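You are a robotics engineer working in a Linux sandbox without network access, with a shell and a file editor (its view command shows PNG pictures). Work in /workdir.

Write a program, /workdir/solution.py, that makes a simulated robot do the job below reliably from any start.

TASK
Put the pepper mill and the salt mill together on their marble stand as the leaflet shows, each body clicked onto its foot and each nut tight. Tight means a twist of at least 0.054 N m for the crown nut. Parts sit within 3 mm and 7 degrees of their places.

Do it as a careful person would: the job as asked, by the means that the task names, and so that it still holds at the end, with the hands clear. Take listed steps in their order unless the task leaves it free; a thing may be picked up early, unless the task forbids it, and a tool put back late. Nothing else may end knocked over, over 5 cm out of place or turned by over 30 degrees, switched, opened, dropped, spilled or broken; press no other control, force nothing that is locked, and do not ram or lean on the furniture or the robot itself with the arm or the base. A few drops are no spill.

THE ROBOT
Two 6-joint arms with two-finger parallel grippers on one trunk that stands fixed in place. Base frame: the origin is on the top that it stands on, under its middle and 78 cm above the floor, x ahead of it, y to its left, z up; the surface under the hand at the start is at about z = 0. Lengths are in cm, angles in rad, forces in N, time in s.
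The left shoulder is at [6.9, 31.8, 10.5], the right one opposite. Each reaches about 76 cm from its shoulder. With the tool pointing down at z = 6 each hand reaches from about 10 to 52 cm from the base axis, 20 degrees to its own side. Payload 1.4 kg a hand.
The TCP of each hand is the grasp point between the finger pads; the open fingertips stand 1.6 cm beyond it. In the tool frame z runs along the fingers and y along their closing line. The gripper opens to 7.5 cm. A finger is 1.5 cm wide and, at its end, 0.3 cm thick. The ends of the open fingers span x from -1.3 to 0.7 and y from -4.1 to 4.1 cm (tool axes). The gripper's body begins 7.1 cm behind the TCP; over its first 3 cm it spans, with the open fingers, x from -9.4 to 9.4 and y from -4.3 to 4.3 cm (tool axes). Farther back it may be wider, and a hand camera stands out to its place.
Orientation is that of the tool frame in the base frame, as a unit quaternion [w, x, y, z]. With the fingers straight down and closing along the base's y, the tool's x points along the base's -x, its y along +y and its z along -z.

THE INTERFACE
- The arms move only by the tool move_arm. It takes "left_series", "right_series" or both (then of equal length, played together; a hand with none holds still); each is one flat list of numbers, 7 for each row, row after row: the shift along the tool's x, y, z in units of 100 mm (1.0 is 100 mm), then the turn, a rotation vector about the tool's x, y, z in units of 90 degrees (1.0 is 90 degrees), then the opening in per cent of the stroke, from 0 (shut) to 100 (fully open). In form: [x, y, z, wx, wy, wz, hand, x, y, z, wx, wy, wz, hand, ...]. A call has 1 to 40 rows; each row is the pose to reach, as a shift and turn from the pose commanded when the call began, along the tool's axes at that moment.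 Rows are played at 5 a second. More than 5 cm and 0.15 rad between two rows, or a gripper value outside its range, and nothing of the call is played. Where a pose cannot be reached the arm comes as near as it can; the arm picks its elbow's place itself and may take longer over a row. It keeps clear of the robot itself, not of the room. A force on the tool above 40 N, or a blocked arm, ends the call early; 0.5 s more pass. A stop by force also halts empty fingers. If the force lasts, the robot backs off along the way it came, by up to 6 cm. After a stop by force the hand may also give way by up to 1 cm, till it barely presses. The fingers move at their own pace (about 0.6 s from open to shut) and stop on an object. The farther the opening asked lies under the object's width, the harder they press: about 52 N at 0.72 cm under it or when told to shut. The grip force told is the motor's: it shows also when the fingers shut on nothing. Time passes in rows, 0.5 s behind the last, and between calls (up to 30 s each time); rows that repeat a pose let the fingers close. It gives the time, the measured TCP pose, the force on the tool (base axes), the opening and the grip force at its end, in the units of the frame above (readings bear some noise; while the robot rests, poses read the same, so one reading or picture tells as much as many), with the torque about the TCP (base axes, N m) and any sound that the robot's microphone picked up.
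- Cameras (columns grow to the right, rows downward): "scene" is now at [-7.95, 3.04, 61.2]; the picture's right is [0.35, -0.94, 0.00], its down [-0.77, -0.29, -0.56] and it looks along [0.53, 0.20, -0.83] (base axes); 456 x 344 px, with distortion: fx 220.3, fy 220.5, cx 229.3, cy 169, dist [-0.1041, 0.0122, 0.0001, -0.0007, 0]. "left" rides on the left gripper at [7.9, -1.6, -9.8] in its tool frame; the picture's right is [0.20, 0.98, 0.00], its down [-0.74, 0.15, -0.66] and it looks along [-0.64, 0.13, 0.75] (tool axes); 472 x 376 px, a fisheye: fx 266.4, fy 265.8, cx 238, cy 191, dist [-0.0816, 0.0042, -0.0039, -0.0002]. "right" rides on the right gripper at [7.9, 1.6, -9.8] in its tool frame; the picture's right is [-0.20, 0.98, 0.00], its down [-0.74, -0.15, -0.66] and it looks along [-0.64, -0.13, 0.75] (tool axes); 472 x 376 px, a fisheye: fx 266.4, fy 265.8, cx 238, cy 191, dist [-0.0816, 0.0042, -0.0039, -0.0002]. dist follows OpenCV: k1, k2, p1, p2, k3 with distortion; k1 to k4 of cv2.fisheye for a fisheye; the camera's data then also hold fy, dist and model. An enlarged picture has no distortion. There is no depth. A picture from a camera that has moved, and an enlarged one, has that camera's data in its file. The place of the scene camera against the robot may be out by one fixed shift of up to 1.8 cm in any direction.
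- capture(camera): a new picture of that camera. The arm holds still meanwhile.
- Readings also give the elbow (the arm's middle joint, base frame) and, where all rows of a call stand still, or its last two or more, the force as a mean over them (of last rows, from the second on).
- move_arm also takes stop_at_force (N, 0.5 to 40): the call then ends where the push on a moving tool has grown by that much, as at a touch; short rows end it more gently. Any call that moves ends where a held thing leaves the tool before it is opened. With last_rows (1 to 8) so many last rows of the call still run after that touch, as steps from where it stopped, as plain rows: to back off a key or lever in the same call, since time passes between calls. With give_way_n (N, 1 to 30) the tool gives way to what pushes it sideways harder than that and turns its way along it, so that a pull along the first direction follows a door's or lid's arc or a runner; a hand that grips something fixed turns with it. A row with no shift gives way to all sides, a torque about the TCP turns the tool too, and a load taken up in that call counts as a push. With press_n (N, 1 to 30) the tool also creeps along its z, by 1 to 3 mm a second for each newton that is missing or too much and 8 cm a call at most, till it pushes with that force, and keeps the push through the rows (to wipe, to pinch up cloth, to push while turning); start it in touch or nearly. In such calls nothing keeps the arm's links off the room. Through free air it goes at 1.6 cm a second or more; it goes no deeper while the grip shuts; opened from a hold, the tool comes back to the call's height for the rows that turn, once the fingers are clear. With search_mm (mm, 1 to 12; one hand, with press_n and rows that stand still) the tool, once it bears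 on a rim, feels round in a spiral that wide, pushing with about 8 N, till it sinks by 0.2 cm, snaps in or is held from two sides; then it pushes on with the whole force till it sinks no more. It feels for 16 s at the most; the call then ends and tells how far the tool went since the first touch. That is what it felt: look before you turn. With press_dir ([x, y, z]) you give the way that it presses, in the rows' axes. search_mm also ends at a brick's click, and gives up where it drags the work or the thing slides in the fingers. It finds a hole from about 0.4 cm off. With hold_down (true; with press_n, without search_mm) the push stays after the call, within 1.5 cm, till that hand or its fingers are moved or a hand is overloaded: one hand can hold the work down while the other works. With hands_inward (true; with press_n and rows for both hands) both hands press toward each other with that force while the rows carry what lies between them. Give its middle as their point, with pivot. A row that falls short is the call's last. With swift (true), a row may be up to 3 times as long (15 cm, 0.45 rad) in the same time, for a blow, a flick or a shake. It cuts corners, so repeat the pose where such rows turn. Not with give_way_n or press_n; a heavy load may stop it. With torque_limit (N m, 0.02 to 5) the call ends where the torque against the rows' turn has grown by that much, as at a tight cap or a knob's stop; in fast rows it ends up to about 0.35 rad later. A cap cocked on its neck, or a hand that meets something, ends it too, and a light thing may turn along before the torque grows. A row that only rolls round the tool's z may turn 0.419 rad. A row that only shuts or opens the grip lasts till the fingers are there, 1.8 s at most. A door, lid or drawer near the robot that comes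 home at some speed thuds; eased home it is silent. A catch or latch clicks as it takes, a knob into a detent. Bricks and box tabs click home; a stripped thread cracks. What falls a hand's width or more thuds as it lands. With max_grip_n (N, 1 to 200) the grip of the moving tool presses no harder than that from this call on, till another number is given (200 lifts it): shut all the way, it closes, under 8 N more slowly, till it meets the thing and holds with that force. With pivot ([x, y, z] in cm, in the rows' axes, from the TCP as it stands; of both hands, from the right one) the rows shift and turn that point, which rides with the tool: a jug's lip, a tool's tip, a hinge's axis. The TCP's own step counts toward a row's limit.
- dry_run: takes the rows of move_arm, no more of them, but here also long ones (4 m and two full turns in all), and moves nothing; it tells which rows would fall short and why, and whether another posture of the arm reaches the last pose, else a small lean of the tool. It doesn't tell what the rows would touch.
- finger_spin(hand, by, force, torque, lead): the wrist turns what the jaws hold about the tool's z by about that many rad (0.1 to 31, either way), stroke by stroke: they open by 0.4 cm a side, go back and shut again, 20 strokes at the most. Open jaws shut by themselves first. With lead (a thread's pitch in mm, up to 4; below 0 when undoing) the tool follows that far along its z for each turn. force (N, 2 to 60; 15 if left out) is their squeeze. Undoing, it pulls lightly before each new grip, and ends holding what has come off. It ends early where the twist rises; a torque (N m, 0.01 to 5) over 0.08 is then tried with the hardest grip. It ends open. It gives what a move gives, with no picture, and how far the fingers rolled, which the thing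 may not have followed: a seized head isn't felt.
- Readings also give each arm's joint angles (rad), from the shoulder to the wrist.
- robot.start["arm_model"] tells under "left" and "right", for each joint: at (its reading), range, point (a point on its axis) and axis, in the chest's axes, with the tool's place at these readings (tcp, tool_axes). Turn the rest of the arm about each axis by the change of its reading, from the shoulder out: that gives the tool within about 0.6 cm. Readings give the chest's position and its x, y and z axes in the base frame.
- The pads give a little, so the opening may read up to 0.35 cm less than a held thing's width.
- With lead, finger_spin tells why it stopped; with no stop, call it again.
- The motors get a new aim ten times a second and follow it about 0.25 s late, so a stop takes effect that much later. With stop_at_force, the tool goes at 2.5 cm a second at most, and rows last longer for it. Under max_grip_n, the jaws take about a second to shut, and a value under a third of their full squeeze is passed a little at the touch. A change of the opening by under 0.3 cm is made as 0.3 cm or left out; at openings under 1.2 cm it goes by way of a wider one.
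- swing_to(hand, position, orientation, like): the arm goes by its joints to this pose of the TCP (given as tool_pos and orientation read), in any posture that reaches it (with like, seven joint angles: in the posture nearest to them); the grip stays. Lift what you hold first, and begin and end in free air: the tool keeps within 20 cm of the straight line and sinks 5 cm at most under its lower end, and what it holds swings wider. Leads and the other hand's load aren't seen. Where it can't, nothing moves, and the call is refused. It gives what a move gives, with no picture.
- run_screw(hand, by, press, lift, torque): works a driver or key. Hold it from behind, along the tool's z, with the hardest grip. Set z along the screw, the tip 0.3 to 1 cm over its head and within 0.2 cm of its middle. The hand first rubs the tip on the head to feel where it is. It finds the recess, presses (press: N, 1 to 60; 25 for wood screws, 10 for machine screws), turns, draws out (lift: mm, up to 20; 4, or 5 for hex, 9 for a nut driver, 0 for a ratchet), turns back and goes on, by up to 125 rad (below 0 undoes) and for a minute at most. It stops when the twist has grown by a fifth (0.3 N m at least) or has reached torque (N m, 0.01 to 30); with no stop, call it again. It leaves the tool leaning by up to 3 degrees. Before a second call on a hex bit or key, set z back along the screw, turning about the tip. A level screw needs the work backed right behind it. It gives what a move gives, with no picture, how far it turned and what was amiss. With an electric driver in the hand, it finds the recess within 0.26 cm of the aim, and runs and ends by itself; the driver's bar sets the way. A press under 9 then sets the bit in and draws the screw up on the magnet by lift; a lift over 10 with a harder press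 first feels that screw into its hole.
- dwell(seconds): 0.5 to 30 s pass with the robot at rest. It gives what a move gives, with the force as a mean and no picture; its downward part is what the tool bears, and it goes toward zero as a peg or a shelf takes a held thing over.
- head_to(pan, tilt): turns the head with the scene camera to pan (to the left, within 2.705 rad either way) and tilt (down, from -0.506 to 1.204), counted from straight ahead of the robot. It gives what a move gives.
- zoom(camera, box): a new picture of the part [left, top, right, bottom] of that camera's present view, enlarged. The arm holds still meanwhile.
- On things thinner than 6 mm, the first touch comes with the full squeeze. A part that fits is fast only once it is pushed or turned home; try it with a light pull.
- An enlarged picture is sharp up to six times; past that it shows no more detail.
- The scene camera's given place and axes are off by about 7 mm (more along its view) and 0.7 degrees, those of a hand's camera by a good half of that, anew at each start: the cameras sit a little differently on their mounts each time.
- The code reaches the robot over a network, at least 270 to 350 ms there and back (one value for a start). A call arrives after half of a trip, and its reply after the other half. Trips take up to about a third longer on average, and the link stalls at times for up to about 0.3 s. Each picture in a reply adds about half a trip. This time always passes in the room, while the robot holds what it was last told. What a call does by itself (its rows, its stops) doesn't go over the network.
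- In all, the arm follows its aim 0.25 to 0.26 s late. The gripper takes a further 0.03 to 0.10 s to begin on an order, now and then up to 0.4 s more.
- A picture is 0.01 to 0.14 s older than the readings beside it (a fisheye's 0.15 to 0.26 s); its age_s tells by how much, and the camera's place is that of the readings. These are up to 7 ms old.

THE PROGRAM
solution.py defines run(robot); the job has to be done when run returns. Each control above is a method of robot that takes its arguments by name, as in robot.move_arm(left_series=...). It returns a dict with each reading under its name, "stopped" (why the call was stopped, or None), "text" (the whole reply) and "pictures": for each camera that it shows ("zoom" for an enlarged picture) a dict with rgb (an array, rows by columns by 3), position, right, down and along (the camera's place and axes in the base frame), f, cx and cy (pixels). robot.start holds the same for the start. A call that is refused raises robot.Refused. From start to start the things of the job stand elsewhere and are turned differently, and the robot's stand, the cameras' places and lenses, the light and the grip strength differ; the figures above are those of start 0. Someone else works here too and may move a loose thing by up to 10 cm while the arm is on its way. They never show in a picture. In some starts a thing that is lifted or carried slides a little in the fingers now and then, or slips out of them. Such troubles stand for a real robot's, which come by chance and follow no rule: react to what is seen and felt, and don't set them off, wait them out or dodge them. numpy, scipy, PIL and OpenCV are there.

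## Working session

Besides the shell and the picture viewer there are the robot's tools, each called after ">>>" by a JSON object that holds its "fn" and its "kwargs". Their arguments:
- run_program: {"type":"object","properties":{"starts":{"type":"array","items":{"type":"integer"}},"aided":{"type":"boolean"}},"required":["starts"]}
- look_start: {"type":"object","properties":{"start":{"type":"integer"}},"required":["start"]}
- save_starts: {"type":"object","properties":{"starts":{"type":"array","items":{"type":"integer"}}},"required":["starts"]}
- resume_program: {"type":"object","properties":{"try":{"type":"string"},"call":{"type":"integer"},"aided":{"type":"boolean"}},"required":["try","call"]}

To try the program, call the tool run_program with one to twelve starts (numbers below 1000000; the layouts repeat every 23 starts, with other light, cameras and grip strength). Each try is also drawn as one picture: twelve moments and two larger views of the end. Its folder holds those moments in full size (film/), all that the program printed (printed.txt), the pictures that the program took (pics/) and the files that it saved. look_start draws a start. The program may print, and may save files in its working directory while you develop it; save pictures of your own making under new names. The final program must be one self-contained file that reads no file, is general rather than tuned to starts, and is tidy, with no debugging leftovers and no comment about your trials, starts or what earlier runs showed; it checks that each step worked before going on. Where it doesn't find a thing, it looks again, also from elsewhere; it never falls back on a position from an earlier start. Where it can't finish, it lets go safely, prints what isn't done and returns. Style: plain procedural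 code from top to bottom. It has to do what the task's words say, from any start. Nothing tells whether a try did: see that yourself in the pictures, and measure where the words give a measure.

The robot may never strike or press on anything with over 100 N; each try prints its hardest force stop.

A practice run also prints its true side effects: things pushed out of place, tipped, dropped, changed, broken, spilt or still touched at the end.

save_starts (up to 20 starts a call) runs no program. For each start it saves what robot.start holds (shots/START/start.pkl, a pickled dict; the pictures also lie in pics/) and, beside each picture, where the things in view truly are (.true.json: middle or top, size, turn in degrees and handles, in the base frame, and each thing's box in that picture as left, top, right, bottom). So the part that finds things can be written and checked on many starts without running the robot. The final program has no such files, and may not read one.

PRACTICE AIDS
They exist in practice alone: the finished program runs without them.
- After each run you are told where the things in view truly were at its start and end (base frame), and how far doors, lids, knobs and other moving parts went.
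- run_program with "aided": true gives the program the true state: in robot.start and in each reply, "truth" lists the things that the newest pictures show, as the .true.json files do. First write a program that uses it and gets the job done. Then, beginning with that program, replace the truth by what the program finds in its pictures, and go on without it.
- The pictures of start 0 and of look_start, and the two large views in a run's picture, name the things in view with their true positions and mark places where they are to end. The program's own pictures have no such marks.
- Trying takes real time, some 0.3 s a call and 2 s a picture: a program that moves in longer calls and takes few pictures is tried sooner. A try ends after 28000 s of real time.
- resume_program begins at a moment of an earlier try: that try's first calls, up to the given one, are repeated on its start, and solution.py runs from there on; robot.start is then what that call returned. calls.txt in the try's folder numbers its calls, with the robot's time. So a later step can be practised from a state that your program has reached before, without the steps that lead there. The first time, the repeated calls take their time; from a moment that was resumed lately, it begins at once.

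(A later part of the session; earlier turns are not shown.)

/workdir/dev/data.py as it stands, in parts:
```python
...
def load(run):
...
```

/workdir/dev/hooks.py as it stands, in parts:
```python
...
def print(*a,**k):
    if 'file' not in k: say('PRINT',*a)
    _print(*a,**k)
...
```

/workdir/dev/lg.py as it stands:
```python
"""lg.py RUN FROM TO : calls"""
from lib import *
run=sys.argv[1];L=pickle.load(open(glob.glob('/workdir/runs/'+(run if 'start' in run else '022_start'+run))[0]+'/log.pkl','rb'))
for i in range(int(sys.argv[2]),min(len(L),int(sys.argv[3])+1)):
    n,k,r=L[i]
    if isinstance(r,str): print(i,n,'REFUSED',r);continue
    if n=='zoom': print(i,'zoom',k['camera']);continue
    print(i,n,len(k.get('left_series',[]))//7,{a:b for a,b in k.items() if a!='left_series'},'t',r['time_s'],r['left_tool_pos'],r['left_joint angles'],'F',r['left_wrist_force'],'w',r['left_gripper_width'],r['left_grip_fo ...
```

>>> {"fn": "run_program", "kwargs": {"starts": [54,55,57,58,59,61], "aided": true}}

```text
start 54: the program ran to its end; ended at 680 s after 256 calls; force stops 0; side effects: none; picture: runs/029_start54/film.png
truly, at the start (base frame, cm): pepper mill foot middle [35.0, 41.2, 4.6], turned -90.0 degrees; silver cone shaft middle [44.5, 33.8, 10.6], turned -90.0 degrees; silver burr ring middle [26.0, 49.7, 4.9], turned -90.0 degrees; mill spring middle [28.5, 43.7, 5.0], turned -90.0 degrees; pepper mill head middle [43.5, 49.4, 5.3], turned -90.0 degrees; salt mill foot middle [26.5, 5.7, 4.6], turned -90.0 degrees; white cone shaft middle [35.7, 5.0, 10.6], turned -90.0 degrees; white burr ring middle [26.5, 14.7, 4.9], turned -90.0 degrees; mill spring middle [28.5, 38.2, 5.0], turned -90.0 degrees; salt mill head middle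 [35.0, 49.4, 5.3], turned -90.0 degrees; pepper mill body middle [43.5, 41.2, 7.7], turned -90.0 degrees; crown nut middle [23.3, 43.7, 4.4], turned -90.0 degrees; salt mill body middle [43.5, 5.0, 7.7], turned -90.0 degrees; crown nut middle [23.3, 38.2, 4.4], turned -90.0 degrees; butter wrapper middle [38.0, -31.1, 3.1], its own corners [[36.8, -29.0, 3.0], [35.9, -32.3, 3.1], [39.1, -33.2, 3.1], [40.0, -29.9, 3.0]], 100% lying open; small glass bowl middle [38.1, -30.9, 2.1], turned -90.0 degrees
truly, at the end (base frame, cm): pepper mill foot middle [39.5, 25.0, 6.6], turned -117.0 degrees; silver cone shaft middle [39.5, 25.0, 11.8], turned -89.0 degrees; silver burr ring middle [26.0, 49.7, 4.9], turned -90.0 degrees; mill spring middle [39.5, 24.9, 8.9], turned 84.0 degrees; pepper mill head middle [43.5, 49.4, 5.3], turned -90.0 degrees; salt mill foot middle [26.5, 5.7, 4.6], turned -90.0 degrees; white cone shaft middle [35.7, 5.0, 10.6], turned -90.0 degrees; white burr ring middle [26.5, 14.7, 4.9], turned -90.0 degrees; mill spring middle [32.2, 34.7, 4.2], turned -108.0 degrees; salt mill head middle [35.0, 49.4, 5.3], turned -90.0 degrees; pepper mill body middle [43.5, 41.2, 7.7], turned -90.0 degrees; crown nut middle [23.3, 43.7, 4.4], turned -90.0 degrees; salt mill body middle [43.5, 5.0, 7.7], turned -90.0 degrees; crown nut middle [23.3, 38.2, 4.4], turned -90.0 degrees; butter wrapper middle [38.0, -31.1, 3.1], its own corners [[36.8, -29.0, 3.0], [35.9, -32.3, 3.1], [39.1, -33.2, 3.1], [40.0, -29.9, 3.0]], 100% lying open; small glass bowl middle [38.1, -30.9, 2.1], turned -90.0 degrees
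there is no room to grip the pepper spring; trying again
the pepper spring is not where it was; trying again

start 55: the program ran to its end; ended at 655 s after 245 calls; force stops 0; side effects: none; picture: runs/029_start55/film.png
truly, at the start (base frame, cm): pepper mill foot middle [35.0, 51.2, 4.6], turned -90.0 degrees; silver cone shaft middle [44.5, 43.8, 10.6], turned -90.0 degrees; silver burr ring middle [26.0, 59.7, 4.9], turned -90.0 degrees; mill spring middle [28.5, 53.7, 5.0], turned -90.0 degrees; pepper mill head middle [43.5, 59.4, 5.3], turned -90.0 degrees; salt mill foot middle [26.5, 15.7, 4.6], turned -90.0 degrees; white cone shaft middle [35.7, 15.0, 10.6], turned -90.0 degrees; white burr ring middle [26.5, 24.7, 4.9], turned -90.0 degrees; mill spring middle [28.5, 48.2, 5.0], turned -90.0 degrees; salt mill head middle [35.0, 59.4, 5.3], turned -90.0 degrees; pepper mill body middle [43.5, 51.2, 7.7], turned -90.0 degrees; crown nut middle [23.3, 53.7, 4.4], turned -90.0 degrees; salt mill body middle [43.5, 15.0, 7.7], turned -90.0 degrees; crown nut middle [23.3, 48.2, 4.4], turned -90.0 degrees; potato piece middle [40.7, -33.4, 3.4], turned -87.0 degrees; potato piece middle [45.7, -33.1, 3.7], turned -82.0 degrees
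truly, at the end (base frame, cm): pepper mill foot middle [39.6, 35.0, 6.6], turned -123.0 degrees; silver cone shaft middle [39.5, 35.0, 11.8], turned -90.0 degrees; silver burr ring middle [26.0, 59.7, 4.9], turned -90.0 degrees; mill spring middle [30.9, 51.1, 4.2], turned -4.0 degrees; pepper mill head middle [43.5, 59.4, 5.3], turned -90.0 degrees; salt mill foot middle [26.5, 15.7, 4.6], turned -90.0 degrees; white cone shaft middle [35.7, 15.0, 10.6], turned -90.0 degrees; white burr ring middle [26.5, 24.7, 4.9], turned -90.0 degrees; mill spring middle [38.6, 49.6, 4.2], turned -168.0 degrees; salt mill head middle [35.0, 59.4, 5.3], turned -90.0 degrees; pepper mill body middle [43.5, 51.2, 7.7], turned -90.0 degrees; crown nut middle [23.3, 53.7, 4.4], turned -90.0 degrees; salt mill body middle [43.5, 15.0, 7.7], turned -90.0 degrees; crown nut middle [23.3, 48.2, 4.4], turned -90.0 degrees; potato piece middle [40.7, -33.4, 3.4], turned -87.0 degrees; potato piece middle [45.7, -33.1, 3.7], turned -82.0 degrees
a pose is out of reach; trying again
there is no room to grip the pepper spring; trying again
there is no room to grip the pepper spring; trying again
there is no room to grip the pepper spring; trying again
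FAILED KeyError('giveup')

start 57: the program ran to its end; ended at 577 s after 227 calls; force stops 0; side effects: none; picture: runs/029_start57/film.png
truly, at the start (base frame, cm): pepper mill foot middle [30.0, 51.2, 4.6], turned -90.0 degrees; silver cone shaft middle [39.5, 43.8, 10.6], turned -89.0 degrees; silver burr ring middle [21.0, 59.7, 4.9], turned -90.0 degrees; mill spring middle [23.5, 53.7, 5.0], turned -90.0 degrees; pepper mill head middle [38.5, 59.4, 5.3], turned -90.0 degrees; salt mill foot middle [21.5, 15.7, 4.6], turned -90.0 degrees; white cone shaft middle [30.7, 15.0, 10.6], turned -90.0 degrees; white burr ring middle [21.5, 24.7, 4.9], turned -90.0 degrees; mill spring middle [23.5, 48.2, 5.0], turned -90.0 degrees; salt mill head middle [30.0, 59.4, 5.3], turned -90.0 degrees; pepper mill body middle [38.5, 51.2, 7.7], turned -90.0 degrees; crown nut middle [18.3, 53.7, 4.4], turned -90.0 degrees; salt mill body middle [38.5, 15.0, 7.7], turned -90.0 degrees; crown nut middle [18.3, 48.2, 4.4], turned -90.0 degrees; small glass bowl middle [42.1, -21.6, 2.1], turned -90.0 degrees; butter wrapper middle [33.0, -21.1, 3.1], its own corners [[31.8, -19.0, 3.0], [30.9, -22.3, 3.1], [34.1, -23.2, 3.1], [35.0, -19.9, 3.0]], 100% lying open
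truly, at the end (base frame, cm): pepper mill foot middle [34.5, 35.1, 6.6], turned -104.0 degrees; silver cone shaft middle [34.5, 35.0, 11.8], turned -91.0 degrees; silver burr ring middle [21.0, 59.7, 4.9], turned -90.0 degrees; mill spring middle [34.5, 35.1, 11.7], turned 175.0 degrees; pepper mill head middle [38.5, 59.4, 5.3], turned -90.0 degrees; salt mill foot middle [21.5, 15.7, 4.6], turned -90.0 degrees; white cone shaft middle [30.7, 15.0, 10.6], turned -90.0 degrees; white burr ring middle [21.5, 24.7, 4.9], turned -90.0 degrees; mill spring middle [34.5, 34.9, 8.9], turned 140.0 degrees; salt mill head middle [30.0, 59.4, 5.3], turned -90.0 degrees; pepper mill body middle [38.5, 51.2, 7.7], turned -90.0 degrees; crown nut middle [18.3, 53.7, 4.4], turned -90.0 degrees; salt mill body middle [38.5, 15.0, 7.7], turned -90.0 degrees; crown nut middle [18.3, 48.2, 4.4], turned -90.0 degrees; small glass bowl middle [42.1, -21.6, 2.1], turned -90.0 degrees; butter wrapper middle [33.0, -21.1, 3.1], its own corners [[31.8, -19.0, 3.0], [30.9, -22.3, 3.1], [34.1, -23.2, 3.1], [35.0, -19.9, 3.0]], 100% lying open
the pepper spring is not where it was; trying again

start 58: the program ran to its end; ended at 509 s after 207 calls; force stops 0; side effects: none; picture: runs/029_start58/film.png
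truly, at the start (base frame, cm): pepper mill foot middle [30.0, 51.2, 4.6], turned -90.0 degrees; silver cone shaft middle [39.5, 43.8, 10.6], turned -88.0 degrees; silver burr ring middle [21.0, 59.7, 4.9], turned -90.0 degrees; mill spring middle [23.5, 53.7, 5.0], turned -90.0 degrees; pepper mill head middle [38.5, 59.4, 5.3], turned -90.0 degrees; salt mill foot middle [21.5, 15.7, 4.6], turned -90.0 degrees; white cone shaft middle [30.7, 15.0, 10.6], turned -90.0 degrees; white burr ring middle [21.5, 24.7, 4.9], turned -90.0 degrees; mill spring middle [23.5, 48.2, 5.0], turned -90.0 degrees; salt mill head middle [30.0, 59.4, 5.3], turned -90.0 degrees; pepper mill body middle [38.5, 51.2, 7.7], turned -90.0 degrees; crown nut middle [18.3, 53.7, 4.4], turned -90.0 degrees; salt mill body middle [38.5, 15.0, 7.7], turned -90.0 degrees; crown nut middle [18.3, 48.2, 4.4], turned -90.0 degrees; butter wrapper middle [33.0, -21.1, 3.1], its own corners [[31.8, -19.0, 3.0], [30.9, -22.3, 3.1], [34.1, -23.2, 3.1], [35.0, -19.9, 3.0]], 100% lying open; small glass bowl middle [42.1, -21.6, 2.1], turned -90.0 degrees
truly, at the end (base frame, cm): pepper mill foot middle [34.5, 35.0, 6.6], turned -94.0 degrees; silver cone shaft middle [34.5, 35.0, 11.8], turned -90.0 degrees; silver burr ring middle [21.0, 59.7, 4.9], turned -90.0 degrees; mill spring middle [34.4, 35.0, 8.9], turned -132.0 degrees; pepper mill head middle [38.5, 59.4, 5.3], turned -90.0 degrees; salt mill foot middle [21.5, 15.7, 4.6], turned -90.0 degrees; white cone shaft middle [30.7, 15.0, 10.6], turned -90.0 degrees; white burr ring middle [21.5, 24.7, 4.9], turned -90.0 degrees; mill spring middle [26.5, 47.1, 4.2], turned -29.0 degrees; salt mill head middle [30.0, 59.4, 5.3], turned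 -90.0 degrees; pepper mill body middle [38.5, 51.2, 7.7], turned -90.0 degrees; crown nut middle [18.3, 53.7, 4.4], turned -90.0 degrees; salt mill body middle [38.5, 15.0, 7.7], turned -90.0 degrees; crown nut middle [18.3, 48.2, 4.4], turned -90.0 degrees; butter wrapper middle [33.0, -21.1, 3.1], its own corners [[31.8, -19.0, 3.0], [30.9, -22.3, 3.1], [34.1, -23.2, 3.1], [35.0, -19.9, 3.0]], 100% lying open; small glass bowl middle [42.1, -21.6, 2.1], turned -90.0 degrees
the pepper spring is not where it was; trying again

start 59: the program ran to its end; ended at 607 s after 238 calls; force stops 0; side effects: none; picture: runs/029_start59/film.png
truly, at the start (base frame, cm): pepper mill foot middle [35.0, 46.2, 4.6], turned -90.0 degrees; silver cone shaft middle [44.5, 40.3, 10.7], turned -90.0 degrees; silver burr ring middle [26.0, 54.7, 4.9], turned -90.0 degrees; mill spring middle [28.5, 48.7, 5.0], turned -90.0 degrees; pepper mill head middle [43.5, 54.4, 5.3], turned -90.0 degrees; salt mill foot middle [26.5, 10.7, 4.6], turned -90.0 degrees; white cone shaft middle [35.7, 10.0, 10.6], turned -90.0 degrees; white burr ring middle [26.5, 19.7, 4.9], turned -90.0 degrees; mill spring middle [28.5, 43.2, 5.0], turned -90.0 degrees; salt mill head middle [35.0, 54.4, 5.3], turned -90.0 degrees; pepper mill body middle [43.5, 46.2, 7.7], turned -90.0 degrees; crown nut middle [23.3, 48.7, 4.4], turned -90.0 degrees; salt mill body middle [43.5, 10.0, 7.7], turned -90.0 degrees; crown nut middle [23.3, 43.2, 4.4], turned -90.0 degrees; butter wrapper middle [38.0, -26.1, 3.1], its own corners [[36.8, -24.0, 3.0], [35.9, -27.3, 3.1], [39.1, -28.2, 3.1], [40.0, -24.9, 3.0]], 100% lying open; small glass bowl middle [38.1, -25.9, 2.1], turned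 -90.0 degrees
truly, at the end (base frame, cm): pepper mill foot middle [39.6, 30.0, 6.6], turned -124.0 degrees; silver cone shaft middle [39.5, 30.0, 11.8], turned 179.0 degrees; silver burr ring middle [26.0, 54.7, 4.9], turned -90.0 degrees; mill spring middle [37.4, 40.0, 4.2], turned -26.0 degrees; pepper mill head middle [43.5, 54.4, 5.3], turned -90.0 degrees; salt mill foot middle [26.5, 10.7, 4.6], turned -90.0 degrees; white cone shaft middle [35.7, 10.0, 10.6], turned -90.0 degrees; white burr ring middle [26.5, 19.7, 4.9], turned -90.0 degrees; mill spring middle [39.5, 30.1, 8.9], turned 138.0 degrees; salt mill head middle [35.0, 54.4, 5.3], turned -90.0 degrees; pepper mill body middle [43.5, 46.2, 7.7], turned -90.0 degrees; crown nut middle [23.3, 48.7, 4.4], turned -90.0 degrees; salt mill body middle [43.5, 10.0, 7.7], turned -90.0 degrees; crown nut middle [23.3, 43.2, 4.4], turned -90.0 degrees; butter wrapper middle [38.0, -26.1, 3.1], its own corners [[36.8, -24.0, 3.0], [35.9, -27.3, 3.1], [39.1, -28.2, 3.1], [40.0, -24.9, 3.0]], 100% lying open; small glass bowl middle [38.1, -25.9, 2.1], turned -90.0 degrees
the pepper spring is not where it was; trying again

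start 61: the program ran to its end; ended at 568 s after 229 calls; force stops 0; side effects: none; picture: runs/029_start61/film.png
truly, at the start (base frame, cm): pepper mill foot middle [30.0, 46.2, 4.6], turned -90.0 degrees; silver cone shaft middle [39.5, 40.6, 10.7], turned -87.0 degrees; silver burr ring middle [21.0, 54.7, 4.9], turned -90.0 degrees; mill spring middle [23.5, 48.7, 5.0], turned -90.0 degrees; pepper mill head middle [38.5, 54.4, 5.3], turned -90.0 degrees; salt mill foot middle [21.5, 10.7, 4.6], turned -90.0 degrees; white cone shaft middle [30.7, 10.0, 10.6], turned -90.0 degrees; white burr ring middle [21.5, 19.7, 4.9], turned -90.0 degrees; mill spring middle [23.5, 43.2, 5.0], turned -90.0 degrees; salt mill head middle [30.0, 54.4, 5.3], turned -90.0 degrees; pepper mill body middle [38.5, 46.2, 7.7], turned -90.0 degrees; crown nut middle [18.3, 48.7, 4.4], turned -90.0 degrees; salt mill body middle [38.5, 10.0, 7.7], turned -90.0 degrees; crown nut middle [18.3, 43.2, 4.4], turned -90.0 degrees; pepper mill head middle [50.8, -29.0, 16.0], turned to -0.0 degrees (shut 0.0, open 360.0); small glass bowl middle [42.1, -26.6, 2.1], turned -90.0 degrees
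truly, at the end (base frame, cm): pepper mill foot middle [34.5, 30.0, 6.6], turned -116.0 degrees; silver cone shaft middle [34.5, 30.0, 11.8], turned -180.0 degrees; silver burr ring middle [21.0, 54.7, 4.9], turned -90.0 degrees; mill spring middle [21.0, 35.6, 4.2], turned -165.0 degrees; salt mill foot middle [21.5, 10.7, 4.6], turned -90.0 degrees; white cone shaft middle [30.7, 10.0, 10.6], turned -90.0 degrees; white burr ring middle [21.5, 19.7, 4.9], turned -90.0 degrees; mill spring middle [34.5, 30.0, 8.9], turned -176.0 degrees; salt mill head middle [30.0, 54.4, 5.3], turned -90.0 degrees; pepper mill body middle [38.5, 46.2, 7.7], turned -90.0 degrees; crown nut middle [18.3, 48.7, 4.4], turned -90.0 degrees; salt mill body middle [38.5, 10.0, 7.7], turned -90.0 degrees; crown nut middle [18.3, 43.2, 4.4], turned -90.0 degrees; pepper mill head middle [50.8, -29.0, 16.0], turned to -0.0 degrees (shut 0.0, open 360.0); small glass bowl middle [42.1, -26.6, 2.1], turned -90.0 degrees; butter wrapper middle [33.0, -26.1, 3.1], its own corners [[31.8, -24.0, 3.0], [30.9, -27.3, 3.1], [34.1, -28.2, 3.1], [35.0, -24.9, 3.0]], 100% lying open
truly, parts that move: pepper mill head turns from 0 (shut) to 360 (open) degrees: -0 at the start, -0 to -0 on the way, -0 at the end; pepper mill head turns from 0 (shut) to 360 (open) degrees: -0 at the start, -0 to -0 on the way, -0 at the end
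the pepper spring is not where it was; trying again
```

```bash
cd /workdir; for s in 57 55; do echo == $s; grep -v "trim\|TEXT" runs/029_start$s/trace.txt | sed -n '/#### install pepper spring/,$p' | grep -v "study shaft" | cut -c1-200 ; done
```

```text
== 57
[119 269s] #### install pepper spring
[138 319s] survey 14 pbody[ 4. 21.] sbody[  4.2 -15. ] sfoot[-12.9 -14.5] shead[-4.5 29.5] phead[ 3.8 28.7] sring[-13.1  -5.4] pring[-13.6  29.8] sshaft[ -3.7 -15.2] pspring[-11.7 -12.3] sspring[-15.2
[140 325s] sight spring d [ 0.27 -0.01  0.1 ] z 0.1 s 0.33 off [ 0.48 -0.2  -2.11] | E[ -2.34 -24.51   0.9 ] y167 t90 L-2.2
[140 325s] == picked the pepper spring None 2.96 heading -109
[140 325s] PRINT the pepper spring is not where it was; trying again
[162 390s] survey 14 sbody[  4.1 -15.1] pbody[ 4.  21.1] sfoot[-13.  -14.5] shead[-4.5 29.4] phead[ 3.9 29.3] sring[-13.1  -5.4] pring[-13.5  29.8] sshaft[ -3.7 -15.2] pspring[-15.4  38.9] sspring[  6
[166 401s] study spring [-15.4  38.9  -0.6] axis [0. 0. 1.] score 0.19 s 0.24 | E[-9.8 23.3  0.8] y37 t90 L-2.2
[170 414s] study spring [-4.4 -2.7 -0.6] axis [0. 0. 1.] score 0.27 s 0.41 | E[  4.7 -14.9   0.8] y167 t90 L-2.2
[174 421s] study spring [-4.4 -6.6 -0.6] axis [0. 0. 1.] score 0.26 s 0.62 | E[  4.7 -18.8   0.8] y167 t90 L-2.2
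[178 458s] study spring [-5.81 15.4  -1.41] axis [ 0.56 -0.83  0.  ] score 0.42 s 0.88 | E[-0.2  -0.2  -0.01] y37 t90 L-2.2
[178 458s] plan [180. -95.] yaw -56
[180 465s] sight spring d [0.08 0.03 0.  ] z 0.58 s 0.7 off [ 0.26  0.01 -2.49] | E[-0.07 -0.13 -0.01] y37 t90 L-2.2
[182 468s] sight spring d [0.23 0.03 0.  ] z 0.58 s 0.61 off [ 0.36  0.25 -0.06] | E[ 0.16 -0.09 -0.01] y37 t90 L-2.2
[185 477s] == picked the pepper spring False 1.08 heading 128
[189 492s] laid [-8.72 16.58 -1.41] [-0.17 -0.98  0.  ]
[189 492s] plan [ 0. 58.] yaw -100
[191 501s] sight spring d [0.03 0.39 0.  ] z 0.56 s 0.52 off [ 0.11  0.53 -2.24] | E[ 0.05  0.15 -0.03] y-10 t90 L-2.2
[193 504s] sight spring d [-0.1   0.04  0.  ] z 0.56 s 0.59 off [-0.06 -0.26 -0.53] | E[ 0.02  0.17 -0.03] y-10 t90 L-2.2
[195 506s] sight spring d [ 0.17 -0.08  0.  ] z 0.56 s 0.62 off [-0.09 -0.46 -0.57] | E[ 0.19  0.1  -0.03] y-10 t90 L-2.2
[197 508s] sight spring d [-0.05 -0.02  0.  ] z 0.56 s 0.55 off [-0.09 -0.45 -0.53] | E[ 0.15  0.08 -0.03] y-10 t90 L-2.2
[201 519s] dip 0.57 0.03
[203 523s] == picked the pepper spring True 1.08 heading -98
[203 523s] fit heading -20
[206 533s] watch spring d [-0.07  0.24 -0.  ] L 14.61 off [-0.26  0.22] lean [ 1.3 -0. ] tip [0.07 0.1 ] s 0.87 0.21 [1.0, 1.0] | E[0.07 0.02 0.01] y138 t179 L14.6
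[211 544s] watch spring d [-0.17 -0.02 -0.26] L 13.72 off [-0.41 -0.1 ] lean [1.  0.3] tip [0.08 0.12] s 0.79 0.18 [1.0, 0.9] | E[ 0.12  0.01 -0.08] y138 t179 L13.8
[214 550s] watch spring d [-0.14 -0.09  0.18] L 14.07 off [-0.31 -0.04] lean [0.7 0.2] tip [0.08 0.11] s 0.65 0.2 [1.0, 0.9] | E[ 0.   -0.03  0.07] y138 t179 L14.0
[215 555s] dip 1.67 1.85
[219 555s] watch spring d [-0.08 -0.15  0.16] L 12.33 off [0.14 0.17] lean [5.1 1.5] tip [0.15 0.2 ] s 0.62 0.21 [1.0, 0.9] | E[-0.14 -0.1   0.23] y138 t175 L12.1
[222 564s] watch spring d [ 0.09 -0.06 -0.23] L 3.3 off [-0.05 -0.02] lean [0.3 0.6] tip  s 0.58 0.22 [0.9, 0.9] | E[-0.04 -0.11  0.  ] y138 t178 L3.3
[226 570s] watch spring d [-0.09 -0.02  0.15] L 2.05 off [-0.09 -0.02] lean [ 0.2 -0.1] tip  s 0.73 0.22 [0.8, 0.8] | E[-0.09  0.08  0.15] y140 t180 L1.9
[226 570s] DONE
[227 577s] real 1182 cpu 150
== 55
[119 261s] #### install pepper spring
[121 265s] survey 12 pbody[ 3.9 20.9] sbody[  4.3 -15.2] sfoot[-12.9 -14.3] shead[-4.8 28.5] phead[ 3.6 28.5] pring[-13.4  29.3] sring[-13.2  -5.5] sshaft[ -3.7 -15.2] pnut[-16.2  23.3] snut[-16.3  17
[121 265s] PRINT a pose is out of reach; trying again
[143 326s] survey 14 pbody[ 4.1 20.8] sbody[  4.1 -15.4] sfoot[-13.  -14.4] shead[-4.7 28.6] phead[ 3.8 28.9] pring[-13.3  29.3] sring[-13.2  -5.5] sshaft[ -3.7 -15.2] pspring[  9.  -10.9] sspring[  9
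[147 333s] study spring [  9.  -10.9  -0.6] axis [0. 0. 1.] score 0.21 s 0.38 | E[ 10.01 -30.21   0.8 ] y-168 t90 L-2.2
[151 344s] study spring [-4.6 -2.7 -0.6] axis [0. 0. 1.] score 0.27 s 0.43 | E[ -3.68 -22.14   0.8 ] y-168 t90 L-2.2
[155 351s] study spring [-4.6  -6.61 -0.6 ] axis [0. 0. 1.] score 0.24 s 0.57 | E[ -3.64 -26.05   0.8 ] y-168 t90 L-2.2
[159 389s] study spring [-8.71 20.6  -1.41] axis [-0.05 -1.    0.01] score 0.38 s 0.84 | E[-0.31 -0.38 -0.01] y-4 t90 L-2.2
[163 397s] study spring [-1.   19.   -1.41] axis [ 0.18 -0.98  0.01] score 0.37 s 0.92 | E[-0.28 -0.41 -0.01] y-168 t90 L-2.2
[163 397s] plan None yaw -79
[163 397s] == picked the pepper spring None 7.48 heading 55
[163 397s] PRINT there is no room to grip the pepper spring; trying again
[184 456s] survey 14 sbody[  4.3 -15.2] pbody[ 3.9 20.8] sfoot[-12.9 -14.3] phead[ 3.6 28.6] shead[-4.8 28.5] sring[-13.1  -5.5] pring[-13.4  29.2] sshaft[ -3.7 -15.2] pspring[-20.2  37.6] sspring[  9
[188 466s] study spring [-20.2  37.6  -0.6] axis [0. 0. 1.] score 0.2 s 0.31 | E[-11.96  16.51   0.8 ] y-4 t90 L-2.2
[192 478s] study spring [-4.6 -2.7 -0.6] axis [0. 0. 1.] score 0.29 s 0.4 | E[ -3.68 -22.14   0.8 ] y-168 t90 L-2.2
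[196 485s] study spring [-4.6  -6.59 -0.6 ] axis [0. 0. 1.] score 0.26 s 0.52 | E[ -3.64 -26.04   0.8 ] y-168 t90 L-2.2
[200 522s] study spring [-8.8  20.5  -1.41] axis [-0. -1. -0.] score 0.39 s 0.72 | E[-0.39 -0.48 -0.01] y-4 t90 L-2.2
[204 531s] study spring [-1.01 19.09 -1.42] axis [ 0.21 -0.98 -0.  ] score 0.37 s 0.91 | E[-0.29 -0.32 -0.02] y-168 t90 L-2.2
[204 531s] plan None yaw -78
[204 531s] == picked the pepper spring None 7.48 heading 55
[204 531s] PRINT there is no room to grip the pepper spring; trying again
[225 587s] survey 14 pbody[ 4.  20.9] sbody[  4.5 -15.1] sfoot[-13.  -14.3] shead[-4.6 28.9] phead[ 3.7 28.7] pring[-13.4  29.4] sring[-13.1  -5.4] sshaft[ -3.7 -15.1] pspring[-4.7 -2.7] sspring[  9.2
[229 594s] study spring [-4.7 -2.7 -0.6] axis [0. 0. 1.] score 0.3 s 0.43 | E[ -3.77 -22.15   0.8 ] y-168 t90 L-2.2
[233 605s] study spring [  9.2 -12.1  -0.6] axis [0. 0. 1.] score 0.24 s 0.32 | E[ 10.21 -31.41   0.8 ] y-168 t90 L-2.2
[237 612s] study spring [-4.6 -6.6 -0.6] axis [0. 0. 1.] score 0.23 s 0.39 | E[ -3.64 -26.04   0.8 ] y-168 t90 L-2.2
[241 643s] study spring [-0.99 19.2  -1.41] axis [ 0.19 -0.98  0.  ] score 0.39 s 0.88 | E[-0.27 -0.21 -0.01] y-168 t90 L-2.2
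[241 643s] plan None yaw -79
[241 643s] == picked the pepper spring None 7.48 heading 55
[241 643s] PRINT there is no room to grip the pepper spring; trying again
[244 652s] PRINT FAILED KeyError('giveup')
[245 655s] real 1249 cpu 226
```

```bash
cd /workdir && sed -n '/TOPPLED/,$p' runs/029_start55/trace.txt | head -20 | cut -c1-330; cd dev; python3 lg.py 029_start55 116 123 | cut -c1-400; grep -l "out of reach" ../runs/02[4-9]*/trace.txt
```

```text
[108 231s] TOPPLED
[111 239s] sight spring d [0.23 0.13 0.05] z 0.05 s 0.76 off [ 0.12  0.43 -2.38] | E[-0.14 -0.18  0.05] y-90 t0 L-2.0
[113 242s] sight spring d [-0.01  0.05 -0.09] z -0.03 s 0.8 off [0.18 0.1  0.02] | E[-0.15 -0.13 -0.03] y-90 t0 L-2.0
[114 246s] trim [0.18 0.1 ] -> [ 0.03 -0.02] 1
[116 251s] == picked the salt spring True 1.12 heading 36
[118 257s] TOPPLED
[119 261s] #### install pepper spring
[121 265s] survey 12 pbody[ 3.9 20.9] sbody[  4.3 -15.2] sfoot[-12.9 -14.3] shead[-4.8 28.5] phead[ 3.6 28.5] pring[-13.4  29.3] sring[-13.2  -5.5] sshaft[ -3.7 -15.2] pnut[-16.2  23.3] snut[-16.3  17.9]
[121 265s] PRINT a pose is out of reach; trying again
[143 326s] study shaft [ -3.69 -15.2    0.03] axis [-0.    0.01  1.  ] score 0.34 s 0.89 | E[0.24 0.01 0.03] y-90 t0 L-1.9
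[143 326s] survey 14 pbody[ 4.1 20.8] sbody[  4.1 -15.4] sfoot[-13.  -14.4] shead[-4.7 28.6] phead[ 3.8 28.9] pring[-13.3  29.3] sring[-13.2  -5.5] sshaft[ -3.7 -15.2] pspring[  9.  -10.9] sspring[  9.2 -12.2] pnut[-16.1  17.8] snut[-16.1  23.4]
[147 333s] study spring [  9.  -10.9  -0.6] axis [0. 0. 1.] score 0.21 s 0.38 | E[ 10.01 -30.21   0.8 ] y-168 t90 L-2.2
[151 344s] study spring [-4.6 -2.7 -0.6] axis [0. 0. 1.] score 0.27 s 0.43 | E[ -3.68 -22.14   0.8 ] y-168 t90 L-2.2
[155 351s] study spring [-4.6  -6.61 -0.6 ] axis [0. 0. 1.] score 0.24 s 0.57 | E[ -3.64 -26.05   0.8 ] y-168 t90 L-2.2
[159 389s] study spring [-8.71 20.6  -1.41] axis [-0.05 -1.    0.01] score 0.38 s 0.84 | E[-0.31 -0.38 -0.01] y-4 t90 L-2.2
[163 397s] study spring [-1.   19.   -1.41] axis [ 0.18 -0.98  0.01] score 0.37 s 0.92 | E[-0.28 -0.41 -0.01] y-168 t90 L-2.2
[163 397s] plan None yaw -79
[163 397s] == picked the pepper spring None 7.48 heading 55
[163 397s] PRINT there is no room to grip the pepper spring; trying again
[184 456s] study shaft [ -3.69 -15.2    0.03] axis [-0.01  0.01  1.  ] score 0.34 s 0.87 | E[0.22 0.01 0.03] y-90 t0 L-1.9
116 move_arm 6 {} t 250.7 [28.05, 46.72, 9.01] [-0.634, -0.305, 0.0, 2.269, 0.634, 1.592, -0.019] F [0.8, -0.3, -2.0] w 1.12 22.8 []
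117 move_arm 16 {} t 254.9 [36.0, 47.78, 5.97] [-0.979, 0.258, 0.0, 2.18, 0.274, 0.543, 0.321] F [0.2, 0.5, 1.2] w 1.12 22.6 []
118 move_arm 3 {} t 256.6 [36.04, 47.79, 6.01] [-0.977, 0.26, 0.0, 2.178, 0.274, 0.543, 0.316] F [0.9, 0.6, 0.1] w 2.53 0.0 []
119 move_arm 16 {} t 260.7 [19.6, 38.74, 24.51] [-0.543, -0.49, 0.0, 1.693, 1.515, 1.593, -0.017] F [-0.1, 0.4, -1.6] w 2.53 0.1 []
120 move_arm 18 {} t 264.0 [20.44, 24.06, 22.43] [0.396, -0.473, 0.0, 1.763, 1.517, 1.562, -0.049] F [0.9, 0.9, 1.6] w 2.53 0.0 []
121 swing_to 0 {'hand': 'left', 'position': [20.43568404128964, 24.059995847049034, 22.42913008883667], 'orientation': [np.float64(0.16393509568253106), np.float64(0.2181975283442677), np.float64(0.9614724327511536), np.float64(-0.03295275538692245)]} t 265.0 [20.43, 24.05, 22.42] [0.394, -0.473, 0.0, 1.763, 1.517, 1.562, -0.047] F [-0.3, 0.1, -0.2] w 2.53 0.1 []
122 move_arm 4 {} t 266.6 [20.93, 23.96, 24.51] [0.408, -0.494, 0.0, 1.695, 1.515, 1.588, -0.019] F [1.2, 1.4, -1.0] w 2.53 0.0 []
123 move_arm 19 {} t 271.3 [20.92, 56.93, 24.05] [-1.04, 0.031, 0.0, 1.328, 1.384, 1.62, 0.014] F [-1.3, -3.0, -2.9] w 2.53 0.0 []
../runs/024_start46/trace.txt
../runs/027_start65/trace.txt
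../runs/027_start67/trace.txt
../runs/029_start55/trace.txt
```

```bash
cd /workdir && python3 - <<'E'
import pickle,numpy as np
np.set_printoptions(precision=3,suppress=True,linewidth=200)
log=pickle.load(open('runs/029_start55/log.pkl','rb'))
for i in (119,120,121):
    n,k,r=log[i]
    print(i,n,r['stopped'],r['text'][:900].replace('\n',' | '))
    if n=='move_arm': print(np.reshape(k['left_series'],(-1,7)))
st=log[0][2];print(st['arm_model']['left']['range'])
E
grep -h "out of reach" runs/027_start6[57]/trace.txt runs/024_start46/trace.txt | cut -c1-300
```

```text
119 move_arm None time_s: 260.7 | left_tool_pos: [19.6, 38.74, 24.51] | left_orientation: [0.199, -0.256, 0.943, 0.069] | left_wrist_force: [-0.1, 0.4, -1.6] | left_wrist_torque: [-0.03, -0.04, 0.02] | left_gripper_width: 2.53 | left_grip_force: 0.1 | left_joint angles: [-0.543, -0.49, 0.0, 1.693, 1.515, 1.593, -0.017] | left_elbow: [-2.89, 24.6, 33.78] | right_tool_pos: [39.86, -29.44, 12.16] | right_orientation: [-0.009, 0.004, 1.0, 0.006] | right_wrist_force: [0.8, -0.4, -0.2] | right_wrist_torque: [0.02, 0.01, 0.01] | right_gripper_width: 7.5 | right_grip_force: 0.1 | right_joint angles: [0.009, 0.452, 0.0, 1.286, 1.421, 1.559, 0.016] | right_elbow: [19.5, -29.9, 34.3] | left joints allow a turn about the tool's z of: [0.0, -0.175] | chest position: [-0.01, 0.01, 10.49] | chest axes: [[1.0, 0.0, 0.0], [0.0, 1.0, 0.0], [0.0, 0.0, 1.0]] | head pan, tilt: [0.461, 0.763]
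[[ 0.     0.     0.     0.     0.     0.    33.6  ]
 [-0.045 -0.083 -0.015 -0.014 -0.003  0.031 33.6  ]
 [-0.039 -0.148 -0.033 -0.038 -0.001  0.045 33.6  ]
 [-0.018 -0.248 -0.071 -0.075  0.002  0.066 33.6  ]
 [ 0.026 -0.378 -0.138 -0.122  0.006  0.094 33.6  ]
 [ 0.101 -0.528 -0.245 -0.176  0.011  0.128 33.6  ]
 [ 0.211 -0.687 -0.397 -0.235  0.018  0.167 33.6  ]
 [ 0.354 -0.841 -0.595 -0.296  0.025  0.21  33.6  ]
 [ 0.522 -0.98  -0.835 -0.356  0.032  0.255 33.6  ]
 [ 0.702 -1.094 -1.101 -0.414  0.039  0.299 33.6  ]
 [ 0.879 -1.178 -1.375 -0.466  0.045  0.341 33.6  ]
 [ 1.037 -1.233 -1.632 -0.511  0.051  0.377 33.6  ]
 [ 1.163 -1.264 -1.846 -0.545  0.055  0.406 33.6  ]
 [ 1.238 -1.281 -1.987 -0.567  0.055  0.426 33.6  ]
 [ 1.231 -1.301 -2.02  -0.571  0.045  0.438 33.6  ]
 [ 1.231 -1.301 -2.02  -0.571  0.045  0.438 33.6  ]]
120 move_arm None time_s: 264.0 | left_tool_pos: [20.44, 24.06, 22.43] | left_orientation: [0.164, 0.218, 0.962, -0.033] | left_wrist_force: [0.9, 0.9, 1.6] | left_wrist_torque: [-0.06, -0.01, -0.06] | left_gripper_width: 2.53 | left_grip_force: 0.0 | left_joint angles: [0.396, -0.473, 0.0, 1.763, 1.517, 1.562, -0.049] | left_elbow: [-3.19, 33.9, 33.99] | left hand out of reach, approached as far as the arm can: row 12 (row 12: joint 4 at its end (1 is at the shoulder); short by 1.9 cm and 0.122 rad) | right_tool_pos: [39.86, -29.44, 12.16] | right_orientation: [-0.009, 0.004, 1.0, 0.006] | right_wrist_force: [-0.3, -0.2, 0.5] | right_wrist_torque: [0.01, 0.03, 0.02] | right_gripper_width: 7.5 | right_grip_force: 0.0 | right_joint angles: [0.009, 0.452, 0.0, 1.286, 1.422, 1.559, 0.016] | right_elbow: [19.5, -29.9, 34.3] | left joints allow a turn about the tool's z of: [0.524, -0.698] | chest position: [-0.01, 0.01, 10.49] | chest axes: [[1.0, 
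[[-0.008  0.     0.002 -0.    -0.002 -0.    33.6  ]
 [ 0.028 -0.035  0.047  0.006  0.012  0.012 33.6  ]
 [ 0.06  -0.11   0.095  0.019  0.029  0.038 33.6  ]
 [ 0.069 -0.224  0.117  0.038  0.038  0.079 33.6  ]
 [ 0.094 -0.368  0.118  0.062  0.041  0.131 33.6  ]
 [ 0.14  -0.535  0.11   0.091  0.044  0.192 33.6  ]
 [ 0.21  -0.713  0.093  0.122  0.047  0.262 33.6  ]
 [ 0.304 -0.887  0.067  0.152  0.051  0.336 33.6  ]
 [ 0.418 -1.047  0.032  0.181  0.053  0.413 33.6  ]
 [ 0.55  -1.189 -0.01   0.209  0.056  0.49  33.6  ]
 [ 0.692 -1.308 -0.056  0.235  0.058  0.566 33.6  ]
 [ 0.836 -1.402 -0.104  0.258  0.059  0.636 33.6  ]
 [ 0.973 -1.469 -0.149  0.279  0.06   0.7   33.6  ]
 [ 1.092 -1.514 -0.189  0.296  0.061  0.753 33.6  ]
 [ 1.186 -1.541 -0.22   0.309  0.061  0.795 33.6  ]
 [ 1.247 -1.555 -0.241  0.317  0.061  0.822 33.6  ]
 [ 1.269 -1.559 -0.248  0.32   0.061  0.831 33.6  ]
 [ 1.269 -1.559 -0.248  0.32   0.061  0.831 33.6  ]]
121 swing_to None time_s: 265.0 | left_tool_pos: [20.43, 24.05, 22.42] | left_orientation: [0.163, 0.216, 0.962, -0.033] | left_wrist_force: [-0.3, 0.1, -0.2] | left_wrist_torque: [-0.01, 0.01, 0.02] | left_gripper_width: 2.53 | left_grip_force: 0.1 | left_joint angles: [0.394, -0.473, 0.0, 1.763, 1.517, 1.562, -0.047] | left_elbow: [-3.3, 33.89, 34.01] | right_tool_pos: [39.86, -29.44, 12.16] | right_orientation: [-0.009, 0.004, 1.0, 0.006] | right_wrist_force: [-0.5, 0.4, 0.4] | right_wrist_torque: [-0.01, 0.01, -0.01] | right_gripper_width: 7.5 | right_grip_force: 0.0 | right_joint angles: [0.009, 0.452, 0.0, 1.286, 1.422, 1.559, 0.016] | right_elbow: [19.5, -29.9, 34.3] | chest position: [-0.01, 0.01, 10.49] | chest axes: [[1.0, 0.0, 0.0], [0.0, 1.0, 0.0], [0.0, 0.0, 1.0]] | head pan, tilt: [0.461, 0.763]
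[[-2.58309, 3.01942], [-1.53589, 2.05949], [0.0, 0.0], [0.03491, 3.05433], [-1.53589, 1.53589], [0.03491, 3.10669], [-2.05949, 2.05949]]
[481 1382s] PRINT a pose is out of reach; trying again
[543 1612s] PRINT a pose is out of reach; trying again
[572 1712s] PRINT a pose is out of reach; trying again
[720 2092s] PRINT a pose is out of reach; trying again
[745 2178s] PRINT a pose is out of reach; trying again
[770 2269s] PRINT a pose is out of reach; trying again
[795 2364s] PRINT a pose is out of reach; trying again
[236 639s] PRINT a pose is out of reach; trying again
[257 705s] PRINT a pose is out of reach; trying again
[278 772s] PRINT a pose is out of reach; trying again
[299 837s] PRINT a pose is out of reach; trying again
[438 1176s] PRINT a pose is out of reach; trying again
[435 913s] PRINT a pose is out of reach; trying again
[435 913s] PRINT The hand could not be drawn back: a pose is out of reach.
```

```bash
cd /workdir && cat > dev/reach.py <<'E'
import pickle,glob,re,numpy as np,collections
tot=0;near=0
for f in sorted(glob.glob('/workdir/runs/02[4-9]*/log.pkl')):
    log=pickle.load(open(f,'rb'))
    for i,(n,k,r) in enumerate(log):
        if isinstance(r,dict) and n=='move_arm':
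            tot+=1;near+=r['left_joint angles'][4]>1.51
            m=re.search(r'out of reach.*',r['text'])
            if m: print(f.split('/')[3],i,len(k['left_series'])//7,r['left_joint angles'],m.group(0)[45:200])
            if r['stopped']: print(f.split('/')[3],i,'STOP',r['stopped'][:150])
        elif isinstance(r,str): print(f.split('/')[3],i,'REFUSED',r[:150])
print(tot,near)
E
python3 dev/reach.py
```

```text
024_start39 424 STOP stopped in row 34 (left hand): the held thing left the tool; the commanded pose is now the measured one
024_start49 396 STOP stopped in row 17 (left hand): the held thing left the tool; the commanded pose is now the measured one
024_start49 409 STOP stopped in row 17 (left hand): the held thing left the tool; the commanded pose is now the measured one
024_start49 423 STOP stopped in row 30 (left hand): the held thing left the tool; the commanded pose is now the measured one
024_start49 490 STOP stopped in row 18 (left hand): the held thing left the tool; the commanded pose is now the measured one
024_start54 316 STOP stopped in row 6 (left hand): the held thing left the tool; the commanded pose is now the measured one
026_start62 320 STOP stopped in row 6 (left hand): the held thing left the tool; the commanded pose is now the measured one
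027_start61 544 4 [-0.265, -0.567, 0.0, 2.583, 0.208, 1.038, -0.243] n: row 2 (row 2: the arm would meet the robot's body; short by 2.8 cm and 0.105 rad)
027_start61 544 STOP stopped in row 3 (left hand): the arm was blocked; the commanded pose is now the measured one
027_start65 480 40 [-0.026, -0.414, 0.0, 2.309, 1.093, 2.121, 0.248] n: row 18 (row 18: the arm would meet the robot's body; short by 0.3 cm and 0.14 rad)
027_start73 490 STOP stopped in row 4 (left hand): the arm was blocked; the commanded pose is now the measured one
027_start73 543 STOP stopped in row 4 (left hand): the arm was blocked; the commanded pose is now the measured one
027_start73 563 STOP stopped in row 4 (left hand): the arm was blocked; the commanded pose is now the measured one
027_start73 584 STOP stopped in row 4 (left hand): the arm was blocked; the commanded pose is now the measured one
029_start55 120 18 [0.396, -0.473, 0.0, 1.763, 1.517, 1.562, -0.049] n: row 12 (row 12: joint 4 at its end (1 is at the shoulder); short by 1.9 cm and 0.122 rad)
11954 615
```

```bash
cd /workdir && head -c 1500 runs/026_start55/calls.txt; echo; ls runs/026_start55 | head -30; for s in 55 57 58 59 61; do grep "stroke" runs/026_start$s/trace.txt | awk '{print $4,$5,$6,$7,$8,$9,$10,$11,$12}' | tr '\n' ';' | cut -c1-1; grep "stroke" runs/026_start$s/trace.txt | awk '{ if ($4==1) printf "\n"; printf "%s:%s/%s ", $4,$6,$11 }'; done
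```

```text
1 0.9 s swing_to
2 8.2 s move_arm
3 9.9 s move_arm
4 10.2 s zoom
5 11.2 s zoom
6 12.8 s zoom
7 15.4 s move_arm
8 18.0 s move_arm
9 18.3 s zoom
10 22.3 s move_arm
11 22.6 s zoom
12 26.4 s move_arm
13 26.7 s zoom
14 30.4 s move_arm
15 30.7 s zoom
16 34.4 s move_arm
17 34.7 s zoom
18 37.8 s move_arm
19 38.2 s zoom
20 42.4 s move_arm
21 42.7 s zoom
22 45.6 s move_arm
23 45.9 s zoom
24 50.4 s move_arm
25 50.7 s zoom
26 57.0 s move_arm
27 57.3 s zoom
28 59.3 s move_arm
29 59.7 s zoom
30 61.7 s move_arm
31 62.0 s zoom
32 64.0 s move_arm
33 64.3 s zoom
34 66.3 s move_arm
35 66.7 s zoom
36 68.7 s move_arm
37 69.0 s zoom
38 71.0 s move_arm
39 71.3 s zoom
40 101.1 s move_arm
41 101.4 s zoom
42 104.9 s move_arm
43 105.2 s zoom
44 109.7 s move_arm
45 110.0 s zoom
46 113.3 s move_arm
47 113.6 s zoom
48 120.0 s move_arm
49 120.3 s zoom
50 122.9 s move_arm
51 123.2 s zoom
52 125.1 s move_arm
53 127.1 s move_arm
54 129.2 s move_arm
55 134.2 s move_arm
56 134.6 s zoom
57 135.0 s zoom
58 140.2 s move_arm
59 143.6 s move_arm
60 143.9 s zoom
61 144.4 s zoom
62 150.0 s move_arm
63 150.3 s zoom
64 150.8 s zoom
65 155.5 s move_arm
66 155.8 s zoom
67 156.3 s zoom
68 160.3 s move_arm
69 162.2 s move_arm
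70 162.5 s zoom
71 163.0 s zoom
72 170.9 s move_arm
73 171.2 s zoom
74 175.0 s move_arm
75 180.1 s move_arm
76 180.4 s zoom
77 186.0 s move_arm
78 187.8 s move_arm
79 188.1 s zoom
80 190.1 s move_arm
81 190.4 s zoom
82 192.4 s move_arm
83 192.7 s zoom
84 194.7 s move_arm
85 195.0 s zoom
86 197.0 s move
calls.txt
ck_0025_pfoot.pkl
ck_0071_sfoot.pkl
ck_0123_pshaft.pkl
ck_0151_sshaft.pkl
ck_0175_pring.pkl
ck_0198_sring.pkl
ck_0221_pspring.pkl
ck_0249_sspring.pkl
ck_0272_pbody.pkl
ck_0302_sbody.pkl
ck_0329_phead.pkl
ck_0365_shead.pkl
ck_0400_pnut.pkl
ck_0461_snut.pkl
film
film.png
log.pkl
pics
printed.txt
solution.py
trace.txt
views.pkl
1

1:0.489/0.07] 2:0.506/0.07] 3:0.487/0.05] 4:0.507/0.01] 5:0.487/0.1] 6:0.505/0.07] 7:0.484/0.04] 8:0.506/0.09] 9:0.455/0.05] 10:0.506/0.04] 11:0.505/0.09] 12:0.505/0.04] 13:0.455/0.07] 14:0.504/0.05] 15:0.455/0.01] 16:0.507/0.05] 17:0.477/0.09] 18:0.458/0.08] 19:0.487/0.02] 20:0.508/0.02] 21:0.479/0.05] 22:0.529/0.05] 23:0.491/0.04] 24:0.249/0.06] 25:0.618/0.18] 26:0.715/0.28] 27:0.695/0.26] 
1:0.521/0.03] 2:0.45/0.05] 3:0.46/0.01] 4:0.461/0.06] 5:0.48/0.04] 6:0.518/0.04] 7:0.467/0.03] 8:0.467/0.06] 9:0.276/0.07] 10:0.345/0.06] 11:0.217/0.06] 12:0.426/0.04] 13:0.447/0.06] 14:0.467/0.02] 15:0.466/0.06] 16:0.504/0.03] 17:0.502/0.07] 18:0.502/0.07] 19:0.283/0.06] 20:0.474/0.07] 21:0.468/0.06] 22:0.488/0.06] 23:0.488/0.05] 24:0.259/0.08] 25:0.609/0.16] 26:0.476/0.21] 27:0.646/0.19] 1

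1:0.46/0.06] 2:0.457/0.09] 3:0.437/0.03] 4:0.457/0.07] 5:0.527/0.07] 6:0.501/0.04] 7:0.451/0.06] 8:0.47/0.04] 9:0.289/0.05] 10:0.45/0.04] 11:0.511/0.08] 12:0.471/0.04] 13:0.472/0.06] 14:0.211/0.08] 15:0.512/0.03] 16:0.542/0.06] 17:0.441/0.04] 18:0.492/0.04] 19:0.45/0.07] 20:0.541/0.11] 21:0.524/0.12] 22:0.573/0.13] 
1:0.45/0.04] 2:0.509/0.04] 3:0.49/0.06] 4:0.508/0.05] 5:0.51/0.06] 6:0.558/0.03] 7:0.318/0.07] 8:0.249/0.07] 9:0.559/0.08] 10:0.548/0.06] 11:0.542/0.03] 12:0.523/0.09] 13:0.481/0.06] 14:0.332/0.06] 15:0.541/0.05] 16:0.514/0.03] 17:0.534/0.05] 18:0.514/0.01] 19:0.604/0.09] 20:0.604/0.09] 21:0.622/0.1] 1

1:0.475/0.07] 2:0.475/0.04] 3:0.513/0.05] 4:0.514/0.04] 5:0.515/0.05] 6:0.46/0.04] 7:0.461/0.06] 8:0.521/0.02] 9:0.46/0.05] 10:0.53/0.02] 11:0.529/0.03] 12:0.529/0.03] 13:0.469/0.05] 14:0.53/0.08] 15:0.509/0.04] 16:0.513/0.06] 17:0.495/0.03] 18:0.535/0.06] 19:0.635/0.2] 20:0.675/0.2] 21:0.679/0.21] 
1:0.553/0.06] 2:0.512/0.05] 3:0.512/0.03] 4:0.502/0.07] 5:0.532/0.05] 6:0.537/0.04] 7:0.559/0.04] 8:0.318/0.06] 9:0.557/0.06] 10:0.537/0.05] 11:0.517/0.04] 12:0.526/0.05] 13:0.517/0.06] 14:0.548/0.05] 15:0.586/0.03] 16:0.572/0.04] 17:0.55/0.06] 18:0.479/0.05] 19:0.642/0.08] 20:0.681/0.15] 21:0.633/0.13] 1

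1:0.524/0.04] 2:0.504/0.04] 3:0.525/0.01] 4:0.364/0.04] 5:0.522/0.05] 6:0.537/0.08] 7:0.305/0.01] 8:0.515/0.03] 9:0.504/0.02] 10:0.516/0.03] 11:0.547/0.04] 12:0.387/0.02] 13:0.547/0.06] 14:0.517/0.05] 15:0.286/0.07] 16:0.384/0.05] 17:0.534/0.06] 18:0.555/0.09] 19:0.554/0.06] 20:0.606/0.11] 21:0.646/0.1] 22:0.644/0.09] 
1:0.555/0.05] 2:0.355/0.01] 3:0.565/0.03] 4:0.555/0.05] 5:0.584/0.02] 6:0.515/0.06] 7:0.545/0.02] 8:0.566/0.05] 9:0.515/0.1] 10:0.566/0.09] 11:0.553/0.04] 12:0.554/0.06] 13:0.573/0.04] 14:0.574/0.06] 15:0.412/0.06] 16:0.553/0.08] 17:0.532/0.05] 18:0.512/0.02] 19:0.534/0.05] 20:0.463/0.11] 21:0.613/0.1] 22:0.614/0.09] 23:0.633/0.08] 24:0.682/0.14] 25:0.712/0.17] 1

1:0.313/0.02] 2:0.481/0.08] 3:0.312/0.04] 4:0.452/0.05] 5:0.502/0.04] 6:0.331/0.07] 7:0.473/0.05] 8:0.474/0.05] 9:0.492/0.07] 10:0.472/0.07] 11:0.52/0.05] 12:0.52/0.02] 13:0.521/0.07] 14:0.48/0.07] 15:0.271/0.07] 16:0.485/0.03] 17:0.314/0.08] 18:0.335/0.06] 19:0.504/0.08] 20:0.484/0.07] 21:0.504/0.04] 22:0.644/0.17] 23:0.696/0.21] 24:0.743/0.24] 
1:0.502/0.12] 2:0.472/0.1] 3:0.52/0.05] 4:0.492/0.06] 5:0.54/0.08] 6:0.331/0.07] 7:0.492/0.09] 8:0.54/0.05] 9:0.54/0.04] 10:0.56/0.06] 11:0.511/0.08] 12:0.521/0.05] 13:0.561/0.08] 14:0.521/0.03] 15:0.52/0.06] 16:0.524/0.09] 17:0.384/0.07] 18:0.503/0.05] 19:0.523/0.04] 20:0.634/0.12] 21:0.674/0.2] 22:0.654/0.19] 
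```

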